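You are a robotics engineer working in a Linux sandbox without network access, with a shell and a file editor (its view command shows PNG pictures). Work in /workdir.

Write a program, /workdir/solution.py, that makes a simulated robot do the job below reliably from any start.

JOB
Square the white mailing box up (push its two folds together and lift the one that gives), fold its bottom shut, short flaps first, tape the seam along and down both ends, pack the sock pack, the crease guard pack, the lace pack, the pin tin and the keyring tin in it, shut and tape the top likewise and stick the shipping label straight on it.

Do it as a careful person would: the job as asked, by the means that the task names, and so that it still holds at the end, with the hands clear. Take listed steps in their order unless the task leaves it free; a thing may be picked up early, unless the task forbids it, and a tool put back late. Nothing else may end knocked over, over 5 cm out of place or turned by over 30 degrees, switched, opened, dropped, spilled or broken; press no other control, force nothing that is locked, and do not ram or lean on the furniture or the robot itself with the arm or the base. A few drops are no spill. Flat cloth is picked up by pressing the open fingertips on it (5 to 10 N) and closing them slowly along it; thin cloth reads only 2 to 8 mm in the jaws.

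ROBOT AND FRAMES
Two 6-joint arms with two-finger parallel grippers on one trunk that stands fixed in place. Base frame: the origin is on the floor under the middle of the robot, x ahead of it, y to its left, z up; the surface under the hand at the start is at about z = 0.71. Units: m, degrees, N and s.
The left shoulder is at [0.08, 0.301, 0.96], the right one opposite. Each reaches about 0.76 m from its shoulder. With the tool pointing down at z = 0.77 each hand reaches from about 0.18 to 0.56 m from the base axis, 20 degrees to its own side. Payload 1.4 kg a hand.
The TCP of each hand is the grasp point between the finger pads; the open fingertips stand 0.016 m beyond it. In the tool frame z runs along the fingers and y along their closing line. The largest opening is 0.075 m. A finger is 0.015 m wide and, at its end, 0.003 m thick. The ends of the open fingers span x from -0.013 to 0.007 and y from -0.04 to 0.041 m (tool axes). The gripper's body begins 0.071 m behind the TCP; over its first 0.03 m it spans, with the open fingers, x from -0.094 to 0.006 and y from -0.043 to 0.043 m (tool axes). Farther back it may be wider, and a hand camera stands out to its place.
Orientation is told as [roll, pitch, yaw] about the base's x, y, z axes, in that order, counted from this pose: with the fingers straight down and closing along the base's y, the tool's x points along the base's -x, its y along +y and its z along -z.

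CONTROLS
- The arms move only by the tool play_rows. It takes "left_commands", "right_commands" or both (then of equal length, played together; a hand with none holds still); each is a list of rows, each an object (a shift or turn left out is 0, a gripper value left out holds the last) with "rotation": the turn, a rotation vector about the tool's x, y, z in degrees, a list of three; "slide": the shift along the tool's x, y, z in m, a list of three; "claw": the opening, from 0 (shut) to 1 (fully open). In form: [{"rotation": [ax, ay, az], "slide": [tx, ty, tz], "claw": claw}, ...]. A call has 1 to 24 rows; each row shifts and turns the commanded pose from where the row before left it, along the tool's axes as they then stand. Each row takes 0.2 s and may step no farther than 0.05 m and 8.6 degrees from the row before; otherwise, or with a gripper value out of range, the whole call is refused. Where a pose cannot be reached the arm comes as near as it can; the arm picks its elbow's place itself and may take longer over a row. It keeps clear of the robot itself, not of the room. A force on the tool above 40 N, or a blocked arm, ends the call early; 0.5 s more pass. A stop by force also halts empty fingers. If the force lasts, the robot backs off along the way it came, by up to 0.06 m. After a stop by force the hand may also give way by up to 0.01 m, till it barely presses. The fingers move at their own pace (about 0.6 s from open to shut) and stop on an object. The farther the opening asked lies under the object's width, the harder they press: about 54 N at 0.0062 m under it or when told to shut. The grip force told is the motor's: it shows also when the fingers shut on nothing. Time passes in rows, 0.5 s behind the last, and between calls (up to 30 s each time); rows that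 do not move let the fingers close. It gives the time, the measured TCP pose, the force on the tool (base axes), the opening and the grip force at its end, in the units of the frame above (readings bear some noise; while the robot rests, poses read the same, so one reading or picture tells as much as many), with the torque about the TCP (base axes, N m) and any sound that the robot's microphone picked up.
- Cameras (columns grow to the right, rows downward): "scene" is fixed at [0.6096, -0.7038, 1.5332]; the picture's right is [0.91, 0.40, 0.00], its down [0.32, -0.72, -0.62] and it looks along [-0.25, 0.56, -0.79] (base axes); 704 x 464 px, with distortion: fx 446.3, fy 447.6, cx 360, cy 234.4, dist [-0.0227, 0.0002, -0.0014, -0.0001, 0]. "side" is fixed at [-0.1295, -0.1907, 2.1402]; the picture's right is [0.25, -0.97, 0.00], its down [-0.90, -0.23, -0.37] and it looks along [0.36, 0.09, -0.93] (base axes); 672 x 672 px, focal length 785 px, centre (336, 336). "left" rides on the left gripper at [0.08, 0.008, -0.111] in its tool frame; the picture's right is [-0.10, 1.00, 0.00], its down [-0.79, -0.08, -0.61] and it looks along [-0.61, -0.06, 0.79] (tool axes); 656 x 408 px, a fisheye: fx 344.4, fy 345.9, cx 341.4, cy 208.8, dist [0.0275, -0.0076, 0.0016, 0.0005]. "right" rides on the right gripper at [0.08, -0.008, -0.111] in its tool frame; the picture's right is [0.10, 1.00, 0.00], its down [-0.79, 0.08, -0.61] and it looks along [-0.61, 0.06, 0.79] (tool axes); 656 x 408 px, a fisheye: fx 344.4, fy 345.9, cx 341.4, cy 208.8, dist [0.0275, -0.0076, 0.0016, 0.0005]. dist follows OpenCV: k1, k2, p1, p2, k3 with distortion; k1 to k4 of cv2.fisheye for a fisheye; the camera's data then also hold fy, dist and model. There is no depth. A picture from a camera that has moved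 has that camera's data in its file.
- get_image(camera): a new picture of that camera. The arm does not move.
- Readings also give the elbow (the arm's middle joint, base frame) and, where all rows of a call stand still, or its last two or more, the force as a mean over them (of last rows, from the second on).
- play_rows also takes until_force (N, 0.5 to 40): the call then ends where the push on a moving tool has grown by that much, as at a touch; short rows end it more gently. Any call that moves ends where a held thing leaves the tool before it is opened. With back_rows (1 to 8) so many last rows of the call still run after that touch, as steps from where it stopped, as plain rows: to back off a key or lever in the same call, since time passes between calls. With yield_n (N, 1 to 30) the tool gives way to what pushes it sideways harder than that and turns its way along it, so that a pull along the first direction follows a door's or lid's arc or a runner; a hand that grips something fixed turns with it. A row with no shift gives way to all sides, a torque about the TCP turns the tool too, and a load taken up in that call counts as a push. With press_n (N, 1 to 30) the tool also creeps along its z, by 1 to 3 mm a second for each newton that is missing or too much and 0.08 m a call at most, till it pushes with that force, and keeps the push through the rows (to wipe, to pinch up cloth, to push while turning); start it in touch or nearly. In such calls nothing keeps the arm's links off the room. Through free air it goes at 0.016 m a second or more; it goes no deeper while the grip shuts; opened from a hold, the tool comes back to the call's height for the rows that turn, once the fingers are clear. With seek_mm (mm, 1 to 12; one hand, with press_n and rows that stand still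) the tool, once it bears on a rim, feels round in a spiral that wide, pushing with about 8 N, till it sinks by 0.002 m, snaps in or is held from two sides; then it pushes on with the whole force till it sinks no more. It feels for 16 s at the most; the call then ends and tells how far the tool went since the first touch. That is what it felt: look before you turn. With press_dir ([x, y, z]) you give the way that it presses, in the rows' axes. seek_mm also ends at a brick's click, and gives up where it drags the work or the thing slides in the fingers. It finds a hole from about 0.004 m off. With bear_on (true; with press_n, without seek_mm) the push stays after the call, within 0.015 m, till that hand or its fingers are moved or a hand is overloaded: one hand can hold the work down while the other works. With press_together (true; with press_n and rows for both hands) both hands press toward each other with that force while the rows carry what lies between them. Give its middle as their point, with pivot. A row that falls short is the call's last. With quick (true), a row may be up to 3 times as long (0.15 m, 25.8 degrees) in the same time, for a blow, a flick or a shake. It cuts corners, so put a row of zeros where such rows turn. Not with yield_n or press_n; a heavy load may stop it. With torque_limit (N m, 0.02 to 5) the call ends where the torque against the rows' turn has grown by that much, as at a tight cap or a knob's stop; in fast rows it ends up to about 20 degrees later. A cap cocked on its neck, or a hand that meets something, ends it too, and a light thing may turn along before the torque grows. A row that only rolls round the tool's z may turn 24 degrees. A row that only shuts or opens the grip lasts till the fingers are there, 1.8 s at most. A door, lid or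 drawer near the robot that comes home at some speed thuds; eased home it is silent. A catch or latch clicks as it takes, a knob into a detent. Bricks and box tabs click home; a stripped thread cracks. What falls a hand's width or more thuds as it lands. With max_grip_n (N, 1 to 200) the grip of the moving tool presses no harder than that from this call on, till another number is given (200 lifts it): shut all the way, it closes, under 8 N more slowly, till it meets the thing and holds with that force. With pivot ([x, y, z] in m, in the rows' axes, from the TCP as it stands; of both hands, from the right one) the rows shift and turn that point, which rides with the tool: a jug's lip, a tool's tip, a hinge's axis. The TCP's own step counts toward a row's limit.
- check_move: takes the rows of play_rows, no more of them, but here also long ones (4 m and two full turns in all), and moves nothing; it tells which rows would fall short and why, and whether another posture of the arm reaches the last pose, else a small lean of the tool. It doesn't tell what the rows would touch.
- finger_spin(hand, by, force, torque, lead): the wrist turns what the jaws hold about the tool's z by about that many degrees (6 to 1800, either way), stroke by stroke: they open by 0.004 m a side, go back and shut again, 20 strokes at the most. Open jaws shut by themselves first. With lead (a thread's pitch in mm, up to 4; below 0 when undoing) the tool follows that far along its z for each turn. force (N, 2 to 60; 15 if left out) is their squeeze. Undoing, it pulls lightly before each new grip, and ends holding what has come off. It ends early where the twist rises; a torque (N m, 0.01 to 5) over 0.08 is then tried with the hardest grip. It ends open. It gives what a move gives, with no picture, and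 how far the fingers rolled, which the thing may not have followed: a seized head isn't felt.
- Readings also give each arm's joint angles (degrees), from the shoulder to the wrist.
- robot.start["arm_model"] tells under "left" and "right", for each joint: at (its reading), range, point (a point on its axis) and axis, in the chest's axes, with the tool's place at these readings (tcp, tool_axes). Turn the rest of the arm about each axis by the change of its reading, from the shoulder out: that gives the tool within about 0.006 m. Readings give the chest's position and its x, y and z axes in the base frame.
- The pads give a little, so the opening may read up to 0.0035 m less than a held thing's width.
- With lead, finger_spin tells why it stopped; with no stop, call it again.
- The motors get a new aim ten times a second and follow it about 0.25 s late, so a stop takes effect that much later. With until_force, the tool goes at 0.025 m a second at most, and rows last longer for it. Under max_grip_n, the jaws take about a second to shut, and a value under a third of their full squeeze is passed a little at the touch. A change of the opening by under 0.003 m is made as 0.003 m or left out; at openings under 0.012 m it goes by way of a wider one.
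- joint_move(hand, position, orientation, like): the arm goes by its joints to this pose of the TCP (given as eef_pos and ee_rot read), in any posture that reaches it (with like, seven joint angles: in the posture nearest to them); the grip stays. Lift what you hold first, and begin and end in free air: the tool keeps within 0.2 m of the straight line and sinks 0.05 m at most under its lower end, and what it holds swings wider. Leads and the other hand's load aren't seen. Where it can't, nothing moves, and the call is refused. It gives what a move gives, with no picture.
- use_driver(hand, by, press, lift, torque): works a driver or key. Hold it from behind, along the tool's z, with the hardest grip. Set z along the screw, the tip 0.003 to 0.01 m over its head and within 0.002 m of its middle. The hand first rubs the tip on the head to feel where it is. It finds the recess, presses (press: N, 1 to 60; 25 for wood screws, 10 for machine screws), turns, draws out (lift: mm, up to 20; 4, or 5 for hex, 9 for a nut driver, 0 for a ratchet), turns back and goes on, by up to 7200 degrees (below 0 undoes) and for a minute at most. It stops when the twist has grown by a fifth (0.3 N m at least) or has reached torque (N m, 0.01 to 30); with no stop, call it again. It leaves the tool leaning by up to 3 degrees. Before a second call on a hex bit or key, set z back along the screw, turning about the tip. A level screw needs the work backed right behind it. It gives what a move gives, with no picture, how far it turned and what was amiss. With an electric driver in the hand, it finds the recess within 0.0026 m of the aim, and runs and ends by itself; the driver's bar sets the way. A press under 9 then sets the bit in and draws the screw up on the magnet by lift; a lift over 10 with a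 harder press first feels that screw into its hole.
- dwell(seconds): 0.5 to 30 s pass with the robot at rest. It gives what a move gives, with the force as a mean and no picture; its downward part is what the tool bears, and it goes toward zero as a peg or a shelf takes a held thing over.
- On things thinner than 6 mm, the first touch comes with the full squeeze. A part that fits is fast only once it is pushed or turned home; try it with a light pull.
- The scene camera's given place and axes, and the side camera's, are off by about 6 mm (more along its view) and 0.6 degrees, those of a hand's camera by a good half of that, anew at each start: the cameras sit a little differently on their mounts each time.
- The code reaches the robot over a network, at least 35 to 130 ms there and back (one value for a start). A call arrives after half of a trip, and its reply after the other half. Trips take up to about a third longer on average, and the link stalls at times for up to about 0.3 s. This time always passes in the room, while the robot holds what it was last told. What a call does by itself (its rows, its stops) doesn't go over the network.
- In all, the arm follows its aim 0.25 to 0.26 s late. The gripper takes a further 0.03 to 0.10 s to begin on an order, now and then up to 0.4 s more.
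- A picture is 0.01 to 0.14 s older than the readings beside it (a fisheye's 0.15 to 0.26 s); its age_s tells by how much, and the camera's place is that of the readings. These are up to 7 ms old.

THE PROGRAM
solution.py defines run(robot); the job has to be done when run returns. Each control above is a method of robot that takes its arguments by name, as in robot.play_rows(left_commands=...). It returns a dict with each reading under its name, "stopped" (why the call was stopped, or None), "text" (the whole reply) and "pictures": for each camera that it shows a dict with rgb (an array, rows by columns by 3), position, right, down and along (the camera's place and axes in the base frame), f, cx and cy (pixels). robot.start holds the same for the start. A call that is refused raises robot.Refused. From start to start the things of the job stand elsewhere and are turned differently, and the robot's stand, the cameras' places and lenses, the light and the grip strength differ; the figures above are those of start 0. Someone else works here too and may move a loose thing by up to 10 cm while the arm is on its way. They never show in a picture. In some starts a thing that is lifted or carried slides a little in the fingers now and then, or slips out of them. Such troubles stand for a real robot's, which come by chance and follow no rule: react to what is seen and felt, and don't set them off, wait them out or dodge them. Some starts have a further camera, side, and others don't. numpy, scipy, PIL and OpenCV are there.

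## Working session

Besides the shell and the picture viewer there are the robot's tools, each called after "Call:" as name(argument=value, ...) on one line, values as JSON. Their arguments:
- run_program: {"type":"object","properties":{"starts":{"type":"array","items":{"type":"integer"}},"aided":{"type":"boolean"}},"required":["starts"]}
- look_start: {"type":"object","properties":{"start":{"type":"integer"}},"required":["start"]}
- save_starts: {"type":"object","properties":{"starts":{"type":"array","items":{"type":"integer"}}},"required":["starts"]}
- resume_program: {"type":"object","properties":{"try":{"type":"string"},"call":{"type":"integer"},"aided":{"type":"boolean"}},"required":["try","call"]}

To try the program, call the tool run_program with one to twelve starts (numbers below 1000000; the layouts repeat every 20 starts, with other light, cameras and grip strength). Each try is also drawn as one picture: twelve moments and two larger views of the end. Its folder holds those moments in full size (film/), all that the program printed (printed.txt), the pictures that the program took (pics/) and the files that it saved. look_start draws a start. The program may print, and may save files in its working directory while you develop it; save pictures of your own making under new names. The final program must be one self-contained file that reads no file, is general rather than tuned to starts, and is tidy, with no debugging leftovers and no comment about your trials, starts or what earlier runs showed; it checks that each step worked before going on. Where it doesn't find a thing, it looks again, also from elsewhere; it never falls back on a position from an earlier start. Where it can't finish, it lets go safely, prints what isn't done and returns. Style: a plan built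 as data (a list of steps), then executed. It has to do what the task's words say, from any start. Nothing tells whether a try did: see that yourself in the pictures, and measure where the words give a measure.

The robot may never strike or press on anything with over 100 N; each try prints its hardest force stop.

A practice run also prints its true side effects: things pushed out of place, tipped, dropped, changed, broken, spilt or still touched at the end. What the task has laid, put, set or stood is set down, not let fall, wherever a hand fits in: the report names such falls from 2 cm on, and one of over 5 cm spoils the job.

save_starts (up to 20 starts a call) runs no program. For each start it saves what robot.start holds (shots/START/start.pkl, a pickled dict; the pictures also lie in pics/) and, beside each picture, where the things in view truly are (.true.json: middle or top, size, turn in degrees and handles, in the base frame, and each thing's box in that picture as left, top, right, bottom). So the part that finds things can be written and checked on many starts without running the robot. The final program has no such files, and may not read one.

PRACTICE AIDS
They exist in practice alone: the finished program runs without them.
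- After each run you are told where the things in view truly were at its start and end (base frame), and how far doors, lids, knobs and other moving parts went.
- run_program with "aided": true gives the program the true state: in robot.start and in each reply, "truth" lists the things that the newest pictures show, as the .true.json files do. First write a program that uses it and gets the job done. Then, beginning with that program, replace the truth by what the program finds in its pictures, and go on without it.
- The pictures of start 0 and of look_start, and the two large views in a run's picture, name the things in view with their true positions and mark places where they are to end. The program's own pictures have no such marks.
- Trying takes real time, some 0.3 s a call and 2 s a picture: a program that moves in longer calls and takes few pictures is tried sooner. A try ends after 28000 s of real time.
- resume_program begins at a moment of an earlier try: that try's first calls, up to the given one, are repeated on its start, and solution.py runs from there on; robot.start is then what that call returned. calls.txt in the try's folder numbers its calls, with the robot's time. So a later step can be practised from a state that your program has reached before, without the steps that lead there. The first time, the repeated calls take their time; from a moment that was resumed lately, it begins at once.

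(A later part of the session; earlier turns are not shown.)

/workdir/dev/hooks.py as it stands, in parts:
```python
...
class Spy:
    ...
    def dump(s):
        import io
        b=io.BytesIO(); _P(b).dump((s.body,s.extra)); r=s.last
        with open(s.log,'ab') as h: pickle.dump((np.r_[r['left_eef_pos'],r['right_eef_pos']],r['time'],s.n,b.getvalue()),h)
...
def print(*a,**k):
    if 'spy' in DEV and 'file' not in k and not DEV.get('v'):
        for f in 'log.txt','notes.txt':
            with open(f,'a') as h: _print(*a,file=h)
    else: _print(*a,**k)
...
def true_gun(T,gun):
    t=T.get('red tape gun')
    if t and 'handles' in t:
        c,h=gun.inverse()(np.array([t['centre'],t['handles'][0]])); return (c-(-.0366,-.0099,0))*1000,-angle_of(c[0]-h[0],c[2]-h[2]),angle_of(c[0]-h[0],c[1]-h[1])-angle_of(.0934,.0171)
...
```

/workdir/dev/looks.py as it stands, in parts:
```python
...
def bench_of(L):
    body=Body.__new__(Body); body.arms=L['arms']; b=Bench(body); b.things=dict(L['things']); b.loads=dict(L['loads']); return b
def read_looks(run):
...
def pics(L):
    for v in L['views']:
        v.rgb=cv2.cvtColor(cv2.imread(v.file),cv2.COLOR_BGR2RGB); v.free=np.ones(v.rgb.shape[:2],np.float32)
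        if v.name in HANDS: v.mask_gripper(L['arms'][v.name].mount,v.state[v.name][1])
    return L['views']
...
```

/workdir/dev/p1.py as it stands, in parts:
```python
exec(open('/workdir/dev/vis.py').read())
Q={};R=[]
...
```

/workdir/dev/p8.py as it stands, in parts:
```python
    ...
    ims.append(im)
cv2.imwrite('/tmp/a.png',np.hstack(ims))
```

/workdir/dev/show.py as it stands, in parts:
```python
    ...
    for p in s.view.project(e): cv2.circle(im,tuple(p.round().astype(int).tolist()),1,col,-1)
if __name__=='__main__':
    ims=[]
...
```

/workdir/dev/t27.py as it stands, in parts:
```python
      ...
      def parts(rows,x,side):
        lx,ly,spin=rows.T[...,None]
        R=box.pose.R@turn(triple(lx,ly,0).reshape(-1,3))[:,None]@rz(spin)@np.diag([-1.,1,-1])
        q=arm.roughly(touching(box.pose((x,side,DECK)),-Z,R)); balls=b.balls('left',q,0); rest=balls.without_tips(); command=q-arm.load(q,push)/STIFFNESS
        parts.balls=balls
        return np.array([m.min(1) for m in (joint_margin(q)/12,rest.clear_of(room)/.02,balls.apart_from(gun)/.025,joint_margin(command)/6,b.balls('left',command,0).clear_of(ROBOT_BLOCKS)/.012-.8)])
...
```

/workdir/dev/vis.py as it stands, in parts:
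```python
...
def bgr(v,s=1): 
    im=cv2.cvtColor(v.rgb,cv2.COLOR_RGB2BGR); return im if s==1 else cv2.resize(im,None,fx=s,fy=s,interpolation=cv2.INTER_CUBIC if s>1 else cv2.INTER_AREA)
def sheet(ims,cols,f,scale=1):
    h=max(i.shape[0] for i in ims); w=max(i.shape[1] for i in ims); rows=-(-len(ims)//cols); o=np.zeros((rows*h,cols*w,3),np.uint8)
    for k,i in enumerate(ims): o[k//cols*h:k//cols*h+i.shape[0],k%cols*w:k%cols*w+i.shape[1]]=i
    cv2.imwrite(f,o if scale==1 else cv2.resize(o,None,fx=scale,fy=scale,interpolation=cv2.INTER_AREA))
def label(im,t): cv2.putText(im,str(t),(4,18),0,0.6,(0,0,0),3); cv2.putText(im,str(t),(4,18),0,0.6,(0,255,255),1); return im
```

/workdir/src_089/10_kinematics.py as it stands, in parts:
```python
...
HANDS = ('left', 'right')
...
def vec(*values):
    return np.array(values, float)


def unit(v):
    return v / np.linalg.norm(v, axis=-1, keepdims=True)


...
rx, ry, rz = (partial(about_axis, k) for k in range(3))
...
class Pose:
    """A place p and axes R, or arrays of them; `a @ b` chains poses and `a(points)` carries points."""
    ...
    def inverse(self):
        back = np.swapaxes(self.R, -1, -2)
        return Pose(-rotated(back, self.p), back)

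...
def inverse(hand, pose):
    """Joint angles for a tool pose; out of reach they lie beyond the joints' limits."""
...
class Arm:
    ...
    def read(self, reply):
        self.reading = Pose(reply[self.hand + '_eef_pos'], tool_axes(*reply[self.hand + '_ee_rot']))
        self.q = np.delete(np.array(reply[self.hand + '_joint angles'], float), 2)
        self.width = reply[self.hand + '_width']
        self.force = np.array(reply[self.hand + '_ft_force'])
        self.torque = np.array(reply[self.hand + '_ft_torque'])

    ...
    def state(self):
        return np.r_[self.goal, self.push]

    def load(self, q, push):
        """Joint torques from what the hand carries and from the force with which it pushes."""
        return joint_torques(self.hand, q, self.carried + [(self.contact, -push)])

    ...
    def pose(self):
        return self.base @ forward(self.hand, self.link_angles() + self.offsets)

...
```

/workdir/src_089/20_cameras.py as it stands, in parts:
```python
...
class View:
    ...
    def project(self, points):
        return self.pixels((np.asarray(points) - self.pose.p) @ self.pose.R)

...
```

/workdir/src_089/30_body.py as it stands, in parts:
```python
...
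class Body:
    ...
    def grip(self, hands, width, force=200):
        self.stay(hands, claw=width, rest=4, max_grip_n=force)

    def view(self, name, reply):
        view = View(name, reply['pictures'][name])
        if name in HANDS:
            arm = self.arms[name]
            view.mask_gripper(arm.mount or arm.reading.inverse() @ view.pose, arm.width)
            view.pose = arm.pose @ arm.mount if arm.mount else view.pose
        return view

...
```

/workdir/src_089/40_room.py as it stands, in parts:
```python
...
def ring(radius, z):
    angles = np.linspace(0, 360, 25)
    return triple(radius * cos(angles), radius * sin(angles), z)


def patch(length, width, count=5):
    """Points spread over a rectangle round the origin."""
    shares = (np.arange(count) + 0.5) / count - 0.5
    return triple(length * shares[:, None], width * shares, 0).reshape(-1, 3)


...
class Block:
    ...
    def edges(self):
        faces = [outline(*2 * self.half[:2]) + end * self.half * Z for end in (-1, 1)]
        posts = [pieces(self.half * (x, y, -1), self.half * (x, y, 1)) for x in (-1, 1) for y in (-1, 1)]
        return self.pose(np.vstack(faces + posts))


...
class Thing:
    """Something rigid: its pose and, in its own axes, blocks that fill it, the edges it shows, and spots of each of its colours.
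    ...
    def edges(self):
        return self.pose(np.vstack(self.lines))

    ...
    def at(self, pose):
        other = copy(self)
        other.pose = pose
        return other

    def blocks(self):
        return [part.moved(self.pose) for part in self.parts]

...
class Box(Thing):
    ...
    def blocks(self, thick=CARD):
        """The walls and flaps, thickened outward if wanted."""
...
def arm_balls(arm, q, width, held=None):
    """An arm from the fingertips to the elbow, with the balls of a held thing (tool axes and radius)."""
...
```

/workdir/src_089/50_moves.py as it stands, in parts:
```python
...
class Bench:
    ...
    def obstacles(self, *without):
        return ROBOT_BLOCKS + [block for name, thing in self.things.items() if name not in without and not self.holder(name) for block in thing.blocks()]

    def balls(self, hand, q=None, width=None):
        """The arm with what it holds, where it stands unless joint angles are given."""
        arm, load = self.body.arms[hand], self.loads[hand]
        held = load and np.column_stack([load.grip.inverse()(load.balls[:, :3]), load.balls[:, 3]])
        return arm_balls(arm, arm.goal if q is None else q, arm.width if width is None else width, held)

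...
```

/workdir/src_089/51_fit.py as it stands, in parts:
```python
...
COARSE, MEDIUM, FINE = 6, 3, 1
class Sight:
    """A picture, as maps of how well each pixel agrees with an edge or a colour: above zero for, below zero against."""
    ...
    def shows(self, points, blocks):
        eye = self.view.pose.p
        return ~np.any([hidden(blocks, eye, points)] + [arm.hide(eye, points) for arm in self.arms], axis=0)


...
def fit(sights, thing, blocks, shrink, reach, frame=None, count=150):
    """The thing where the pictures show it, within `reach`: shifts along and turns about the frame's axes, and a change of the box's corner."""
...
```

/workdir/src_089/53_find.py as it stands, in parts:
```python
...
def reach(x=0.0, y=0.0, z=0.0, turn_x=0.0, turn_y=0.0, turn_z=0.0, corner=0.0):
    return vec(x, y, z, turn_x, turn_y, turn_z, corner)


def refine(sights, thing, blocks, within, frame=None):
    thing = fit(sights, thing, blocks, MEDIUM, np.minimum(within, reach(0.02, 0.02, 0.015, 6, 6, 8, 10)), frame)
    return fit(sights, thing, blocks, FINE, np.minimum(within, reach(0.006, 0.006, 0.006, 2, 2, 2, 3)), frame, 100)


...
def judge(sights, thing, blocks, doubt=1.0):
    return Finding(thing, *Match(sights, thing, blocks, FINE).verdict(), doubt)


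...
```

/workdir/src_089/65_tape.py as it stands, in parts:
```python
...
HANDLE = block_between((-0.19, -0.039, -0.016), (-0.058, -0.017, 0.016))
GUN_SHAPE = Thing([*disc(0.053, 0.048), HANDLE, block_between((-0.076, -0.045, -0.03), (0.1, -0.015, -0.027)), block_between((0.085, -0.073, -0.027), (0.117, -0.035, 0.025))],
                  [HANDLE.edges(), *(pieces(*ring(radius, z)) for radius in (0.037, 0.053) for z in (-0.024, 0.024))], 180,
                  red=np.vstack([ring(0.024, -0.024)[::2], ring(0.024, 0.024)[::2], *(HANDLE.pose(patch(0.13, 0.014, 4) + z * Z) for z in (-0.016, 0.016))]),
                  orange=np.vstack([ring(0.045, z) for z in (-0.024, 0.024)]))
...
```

```bash
cd /workdir; cat > dev/g2.py <<'EOF'
import sys,glob,re,numpy as np
rows=[]
for f in sorted(sum((glob.glob('/workdir/runs/%s*/notes.txt'%a) for a in sys.argv[1:]),[])):
    for l in open(f):
        w=l.split()
        if len(w)>20 and w[1]=='grip' and w[0].isdigit():
            was=[float(x) for x in re.findall(r'-?[\d.]+',l.split('| was')[1].split('|')[0])]; left=[float(x) for x in re.findall(r'-?[\d.]+',l.split('| left')[1])]
            # error at the roller (.142 ahead of the centre) and at the handle
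            e=lambda v:max(np.hypot(v[0],v[2]+s*np.radians(v[3])) for s in(-142,0,100))
            rows.append((int(w[4]),float(w[6]),float(w[8]),e(was),e(left),f.split('/')[-2][-3:]+w[2]))
for h in range(4):
    r=[x for x in rows if x[0]==h]; print('hold',h,len(r),'q pct',np.percentile([x[1] for x in r],[10,50,90]).round(2))
    for lo,hi in((-1,.05),(.05,.1),(.1,.17),(.17,1)):
        s=[x for x in r if lo<x[1]<=hi]
        if s: print('   q<=',hi,len(s),'was med/max %.0f %.0f'%(np.median([x[3] for x in s]),max(x[3] for x in s)),'left med/max %.0f %.0f'%(np.median([x[4] for x in s]),max(x[4] for x in s)),*['%s:%.0f>%.0f'%(x[5],x[3],x[4]) for x in s if x[4]>12 or (x[3]>18 and hi<1)])
EOF
python3 dev/g2.py 088 089; cat dev/vis.py | head -20; ls dev | grep '^p[0-9]'
```

```text
hold 0 62 q pct [0.2  0.35 0.4 ]
   q<= 0.1 2 was med/max 6 8 left med/max 13 16 175#17:8>16
   q<= 0.17 3 was med/max 8 14 left med/max 12 19 175#33:8>12 186#64:7>19
   q<= 1 57 was med/max 9 24 left med/max 4 16 169#17:11>13 169#60:9>16 181#17:2>12 186#17:2>13 193#17:5>13
hold 1 63 q pct [0.08 0.19 0.23]
   q<= 0.05 2 was med/max 185 194 left med/max 53 55 181#20:176>55 181#21:194>51
   q<= 0.1 8 was med/max 13 39 left med/max 20 51 167#18:15>23 169#56:25>21 179#13:10>51 180#11:11>28 181#19:39>2 193#13:23>15 198#13:12>20
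   q<= 0.17 18 was med/max 13 33 left med/max 9 25 165#15:8>22 167#66:13>12 175#29:15>21 181#13:14>25 181#18:33>3 184#13:10>20 184#61:10>24 184#77:11>12 187#15:15>18 193#18:33>6
   q<= 1 35 was med/max 13 37 left med/max 5 18 175#13:15>18 186#60:28>18 198#62:10>13
hold 2 52 q pct [0.04 0.2  0.37]
   q<= 0.05 6 was med/max 7 20 left med/max 4 7 167#75:20>5
   q<= 0.1 7 was med/max 6 9 left med/max 5 9
   q<= 0.17 11 was med/max 5 10 left med/max 3 8
   q<= 1 28 was med/max 4 13 left med/max 3 7
hold 3 59 q pct [0.13 0.2  0.24]
   q<= 0.1 1 was med/max 32 32 left med/max 7 7 187#25:32>7
   q<= 0.17 18 was med/max 6 34 left med/max 5 9 187#22:34>6 187#28:23>8 187#31:27>7
   q<= 1 40 was med/max 6 22 left med/max 4 10
exec(open('/workdir/dev/looks.py').read())
EDG=[(a,b) for a in range(8) for b in range(a) if bin(a^b).count('1')==1]
def corners(bl): return bl.pose(np.array([[(i>>k&1)*2-1 for k in range(3)] for i in range(8)])*bl.half)
def wire(im,v,blocks,col,s=1):
    for bl in blocks:
        c=corners(bl)
        for a,b in EDG:
            p=np.linspace(c[a],c[b],9)
            if ((p-v.pose.p)@v.pose.R)[:,2].min()>0.01: cv2.polylines(im,[np.round((v.project(p)+.5)*s*8-4).astype(np.int32)],False,col,1,cv2.LINE_AA,3)
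def bgr(v,s=1): 
    im=cv2.cvtColor(v.rgb,cv2.COLOR_RGB2BGR); return im if s==1 else cv2.resize(im,None,fx=s,fy=s,interpolation=cv2.INTER_CUBIC if s>1 else cv2.INTER_AREA)
def sheet(ims,cols,f,scale=1):
    h=max(i.shape[0] for i in ims); w=max(i.shape[1] for i in ims); rows=-(-len(ims)//cols); o=np.zeros((rows*h,cols*w,3),np.uint8)
    for k,i in enumerate(ims): o[k//cols*h:k//cols*h+i.shape[0],k%cols*w:k%cols*w+i.shape[1]]=i
    cv2.imwrite(f,o if scale==1 else cv2.resize(o,None,fx=scale,fy=scale,interpolation=cv2.INTER_AREA))
def label(im,t): cv2.putText(im,str(t),(4,18),0,0.6,(0,0,0),3); cv2.putText(im,str(t),(4,18),0,0.6,(0,255,255),1); return im
p1.py
p2.py
p3.py
p4.py
p5.py
p6.py
p7.py
p8.py
```

```bash
cd /workdir; cat > dev/g3.py <<'EOF'
exec(open('/workdir/dev/vis.py').read())
def grip_case(L):
    b=bench_of(L); hand=L['name']; load=b.loads[hand]
    S=[Sight(v,[arm_balls(b.body.arms[h],*v.state[h]) if h==hand else b.balls(h,*v.state[h]) for h in HANDS]) for v in pics(L)]
    tool=b.body.arms[hand].pose; return b,S,tool,GUN_SHAPE.at(tool@load.grip.inverse())
def true_of(L,gun):
    c,p,s=true_gun(L['T'],gun.pose); mid=vec(-.0366,-.0099,0)
    return gun.at(gun.pose@Pose(mid+c/1000)@Pose(R=ry(p)@rz(s))@Pose(-mid))
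def dots(im,s,t,col):
    e=t.edges().mean(1); e=e[s.shows(e,t.blocks())]
    for p in s.view.project(e): cv2.circle(im,tuple(p.round().astype(int).tolist()),1,col,-1)
if __name__=='__main__' and sys.argv[0].endswith('g3.py'):
    ims=[]
    for a in sys.argv[1:]:
        r,i=a.split(':'); L=read_looks(r)[int(i)]; b,S,tool,gun=grip_case(L); t=true_of(L,gun); print(a,true_gun(L['T'],t.pose),'view dir in gun axes',gun.pose.inverse()(S[0].view.pose.p).round(2))
        for s in S:
            im=bgr(s.view); dots(im,s,t,(0,255,0)); dots(im,s,L['found'],(255,0,255)); ims.append(label(im,a[-6:]))
    sheet(ims,2,'/tmp/a.png',0.85)
EOF
python3 dev/g3.py 089_start181:13 089_start181:18 089_start187:22
```

```text
089_start181:13 (array([ 0., -0.,  0.]), np.float64(3.4111291026730117e-14), np.float64(-0.003619387340831892)) view dir in gun axes [-0.29  0.1   0.18]
089_start181:18 (array([-0., -0.,  0.]), np.float64(-0.0), np.float64(-0.1057867160111936)) view dir in gun axes [-0.    0.28 -0.09]
089_start187:22 (array([ 0., -0.,  0.]), np.float64(-3.3862420261332604e-14), np.float64(-0.06485272134781006)) view dir in gun axes [ 0.06  0.25 -0.09]
```

View /tmp/a.png

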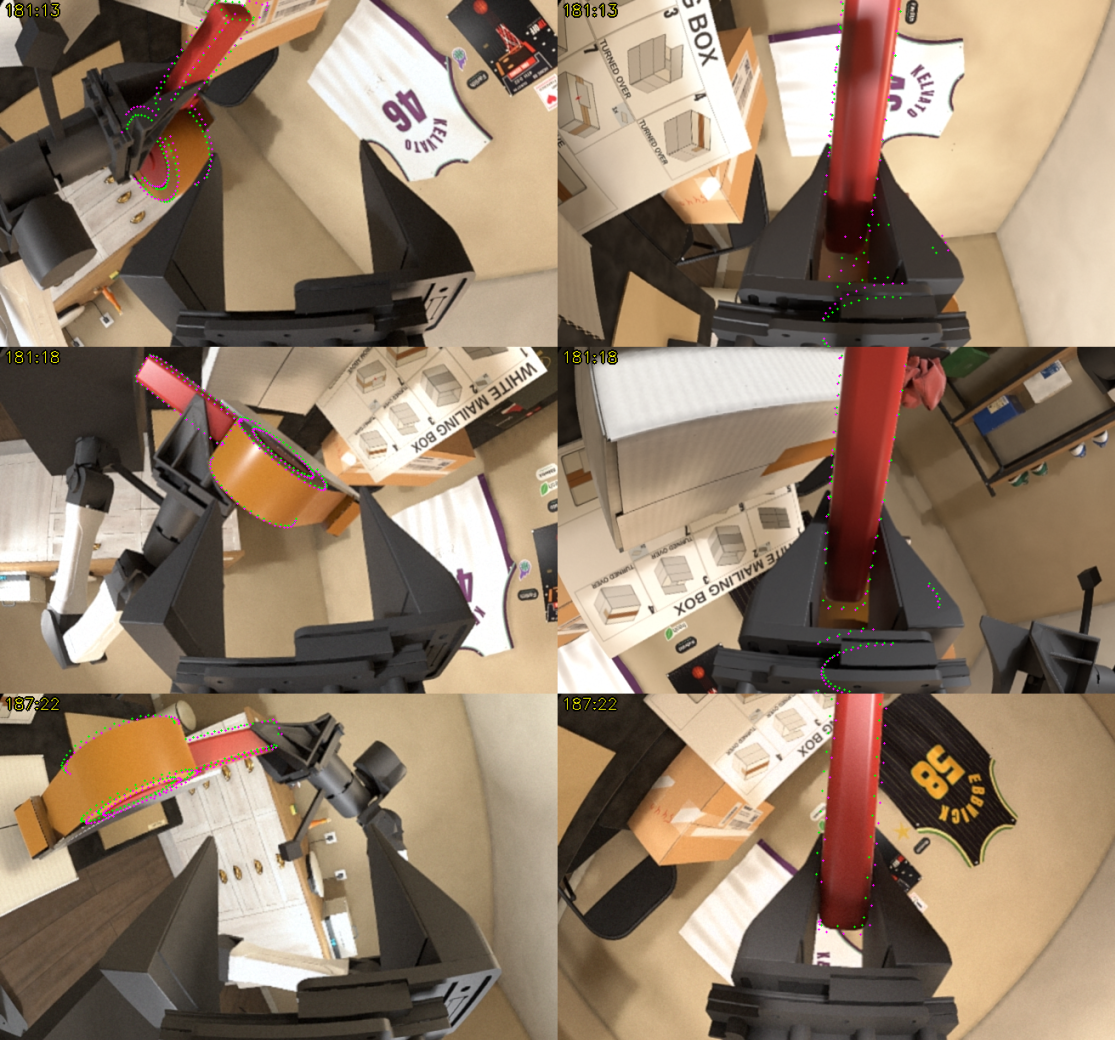

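```bash
cd /workdir; export MALLOC_TRIM_THRESHOLD_=500000000 MALLOC_MMAP_THRESHOLD_=500000000; cat > dev/g4.py <<'EOF'
exec(open('/workdir/dev/g3.py').read())
OLD=GUN_SHAPE; HEAD=OLD.parts[-1]
band=np.vstack([ring(0.0535,z)[:-1] for z in(-.016,0,.016)]); band=band[band[:,1]>-.02]
sides=np.vstack([HANDLE.pose(patch(0.13,0.022,4)[:,[0,2,1]]+y*Y) for y in(-.0112,.0112)])
V={'old':OLD,
 'band':Thing(OLD.parts,OLD.lines,180,red=np.vstack([OLD.spots['red'],sides]),orange=np.vstack([OLD.spots['orange'],band])),
 'head':Thing(OLD.parts,OLD.lines+[HEAD.edges()],180,red=np.vstack([OLD.spots['red'],sides]),orange=np.vstack([OLD.spots['orange'],band]))}
def e_of(L,g):
    c,p,s=true_gun(L['T'],g.pose); return max(np.hypot(c[0],c[2]+k*np.radians(p)) for k in(-142,0,100))
rows=[]
for r in sys.argv[2:]:
    for i,L in enumerate(read_looks(r)):
        if L['kind']!='grip' or (L['hold']==0 and i%2): continue
        b,S,tool,gun=grip_case(L); bl=b.obstacles(); within=reach(0.025,z=0.025,turn_y=30); d=unit(tool.inverse()(S[0].view.pose.p)-tool.inverse()(gun.pose.p)); row=dict(id=r[-3:]+'#%d'%i,hold=L['hold'],was=e_of(L,gun),d=d)
        for name,shape in V.items():
            for cams,SS in(('2',S),('1',S[:1])):
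                if cams=='1' and name=='old': continue
                g=shape.at(gun.pose); f=judge(SS,refine(SS,fit(SS,g,bl,COARSE,within,tool),bl,within,tool),bl); row[name+cams]=(e_of(L,f.thing),f.score/max(f.weight,1),f.weight)
        rows.append(row)
pickle.dump(rows,open('/tmp/g4_%s.pkl'%sys.argv[1],'wb'))
EOF
cat > dev/g5.py <<'EOF'
import pickle,numpy as np,glob
R=sum((pickle.load(open(f,'rb')) for f in glob.glob('/tmp/g4_*.pkl')),[]); R=[r for r in R if r['was']<100]
for h in range(4):
    s=[r for r in R if r['hold']==h]; print('hold',h,len(s),'was',np.percentile([r['was'] for r in s],[50,90,100]).round())
    for k in [k for k in s[0] if k[-1] in '12']: print('   %-6s'%k,'err',np.percentile([r[k][0] for r in s],[50,90,100]).round(),'q',np.percentile([r[k][1] for r in s],[0,10,50]).round(2),'|y|>.6: ',np.percentile([r[k][0] for r in s if abs(r['d'][1])>.6] or [0],[50,90,100]).round(),sum(abs(r['d'][1])>.6 for r in s))
EOF
rm -f /tmp/g4_*; (timeout 570 python3 dev/g4.py a 089_start180 089_start181 089_start184 089_start187 089_start193 >/tmp/o1 2>&1) & timeout 570 python3 dev/g4.py b 089_start186 089_start198 089_start191 088_start167 088_start179 > /tmp/o2 2>&1; wait; cat /tmp/o1 /tmp/o2; python3 dev/g5.py
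```

```text
hold 0 18 was [11. 18. 19.]
   old2   err [ 3.  6. 11.] q [0.19 0.26 0.37] |y|>.6:  [3. 5. 7.] 15
   band2  err [ 3.  9. 18.] q [0.26 0.28 0.36] |y|>.6:  [3. 6. 8.] 15
   band1  err [ 4. 11. 28.] q [0.25 0.29 0.41] |y|>.6:  [ 3.  7. 11.] 15
   head2  err [ 3. 11. 12.] q [0.22 0.25 0.34] |y|>.6:  [ 3.  6. 11.] 15
   head1  err [ 4. 11. 15.] q [0.23 0.27 0.39] |y|>.6:  [ 3.  9. 12.] 15
hold 1 37 was [13. 29. 39.]
   old2   err [ 6. 23. 60.] q [0.06 0.08 0.16] |y|>.6:  [4. 6. 8.] 18
   band2  err [ 6. 18. 48.] q [0.07 0.11 0.18] |y|>.6:  [5. 6. 7.] 18
   band1  err [ 5. 13. 21.] q [0.06 0.12 0.2 ] |y|>.6:  [5. 6. 8.] 18
   head2  err [ 6. 18. 45.] q [0.06 0.1  0.16] |y|>.6:  [5. 6. 7.] 18
   head1  err [ 5. 16. 45.] q [0.06 0.1  0.19] |y|>.6:  [4. 6. 8.] 18
hold 2 30 was [ 4.  7. 20.]
   old2   err [3. 6. 9.] q [0.03 0.04 0.18] |y|>.6:  [3. 5. 6.] 14
   band2  err [3. 5. 6.] q [0.09 0.12 0.28] |y|>.6:  [2. 5. 6.] 14
   band1  err [ 4. 11. 42.] q [0.01 0.05 0.27] |y|>.6:  [2. 5. 6.] 14
   head2  err [3. 6. 8.] q [0.08 0.11 0.24] |y|>.6:  [3. 5. 6.] 14
   head1  err [ 3. 12. 43.] q [0.02 0.04 0.27] |y|>.6:  [2. 5. 6.] 14
hold 3 37 was [ 7. 22. 34.]
   old2   err [4. 7. 9.] q [0.09 0.13 0.19] |y|>.6:  [4. 7. 9.] 37
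   band2  err [ 5.  8. 10.] q [0.14 0.2  0.24] |y|>.6:  [ 5.  8. 10.] 37
   band1  err [ 5.  9. 11.] q [0.18 0.21 0.27] |y|>.6:  [ 5.  9. 11.] 37
   head2  err [5. 8. 9.] q [0.15 0.17 0.22] |y|>.6:  [5. 8. 9.] 37
   head1  err [ 5.  9. 11.] q [0.17 0.2  0.24] |y|>.6:  [ 5.  9. 11.] 37
```

```bash
cd /workdir && wc -l src/* && ls runs | tail -15
```

```text
   285 src/10_kinematics.py
   206 src/20_cameras.py
   215 src/30_body.py
   305 src/40_room.py
   177 src/50_moves.py
   111 src/51_fit.py
    48 src/52_sight.py
   239 src/53_find.py
     9 src/54_shapes.py
   213 src/55_square.py
   153 src/60_box.py
   153 src/62_flaps.py
   214 src/65_tape.py
   169 src/70_pack.py
    76 src/75_label.py
    96 src/90_plan.py
  2669 total
088_start169
088_start172
088_start175
088_start177
088_start179
089_start180
089_start181
089_start184
089_start186
089_start187
089_start190
089_start191
089_start192
089_start193
089_start198
```

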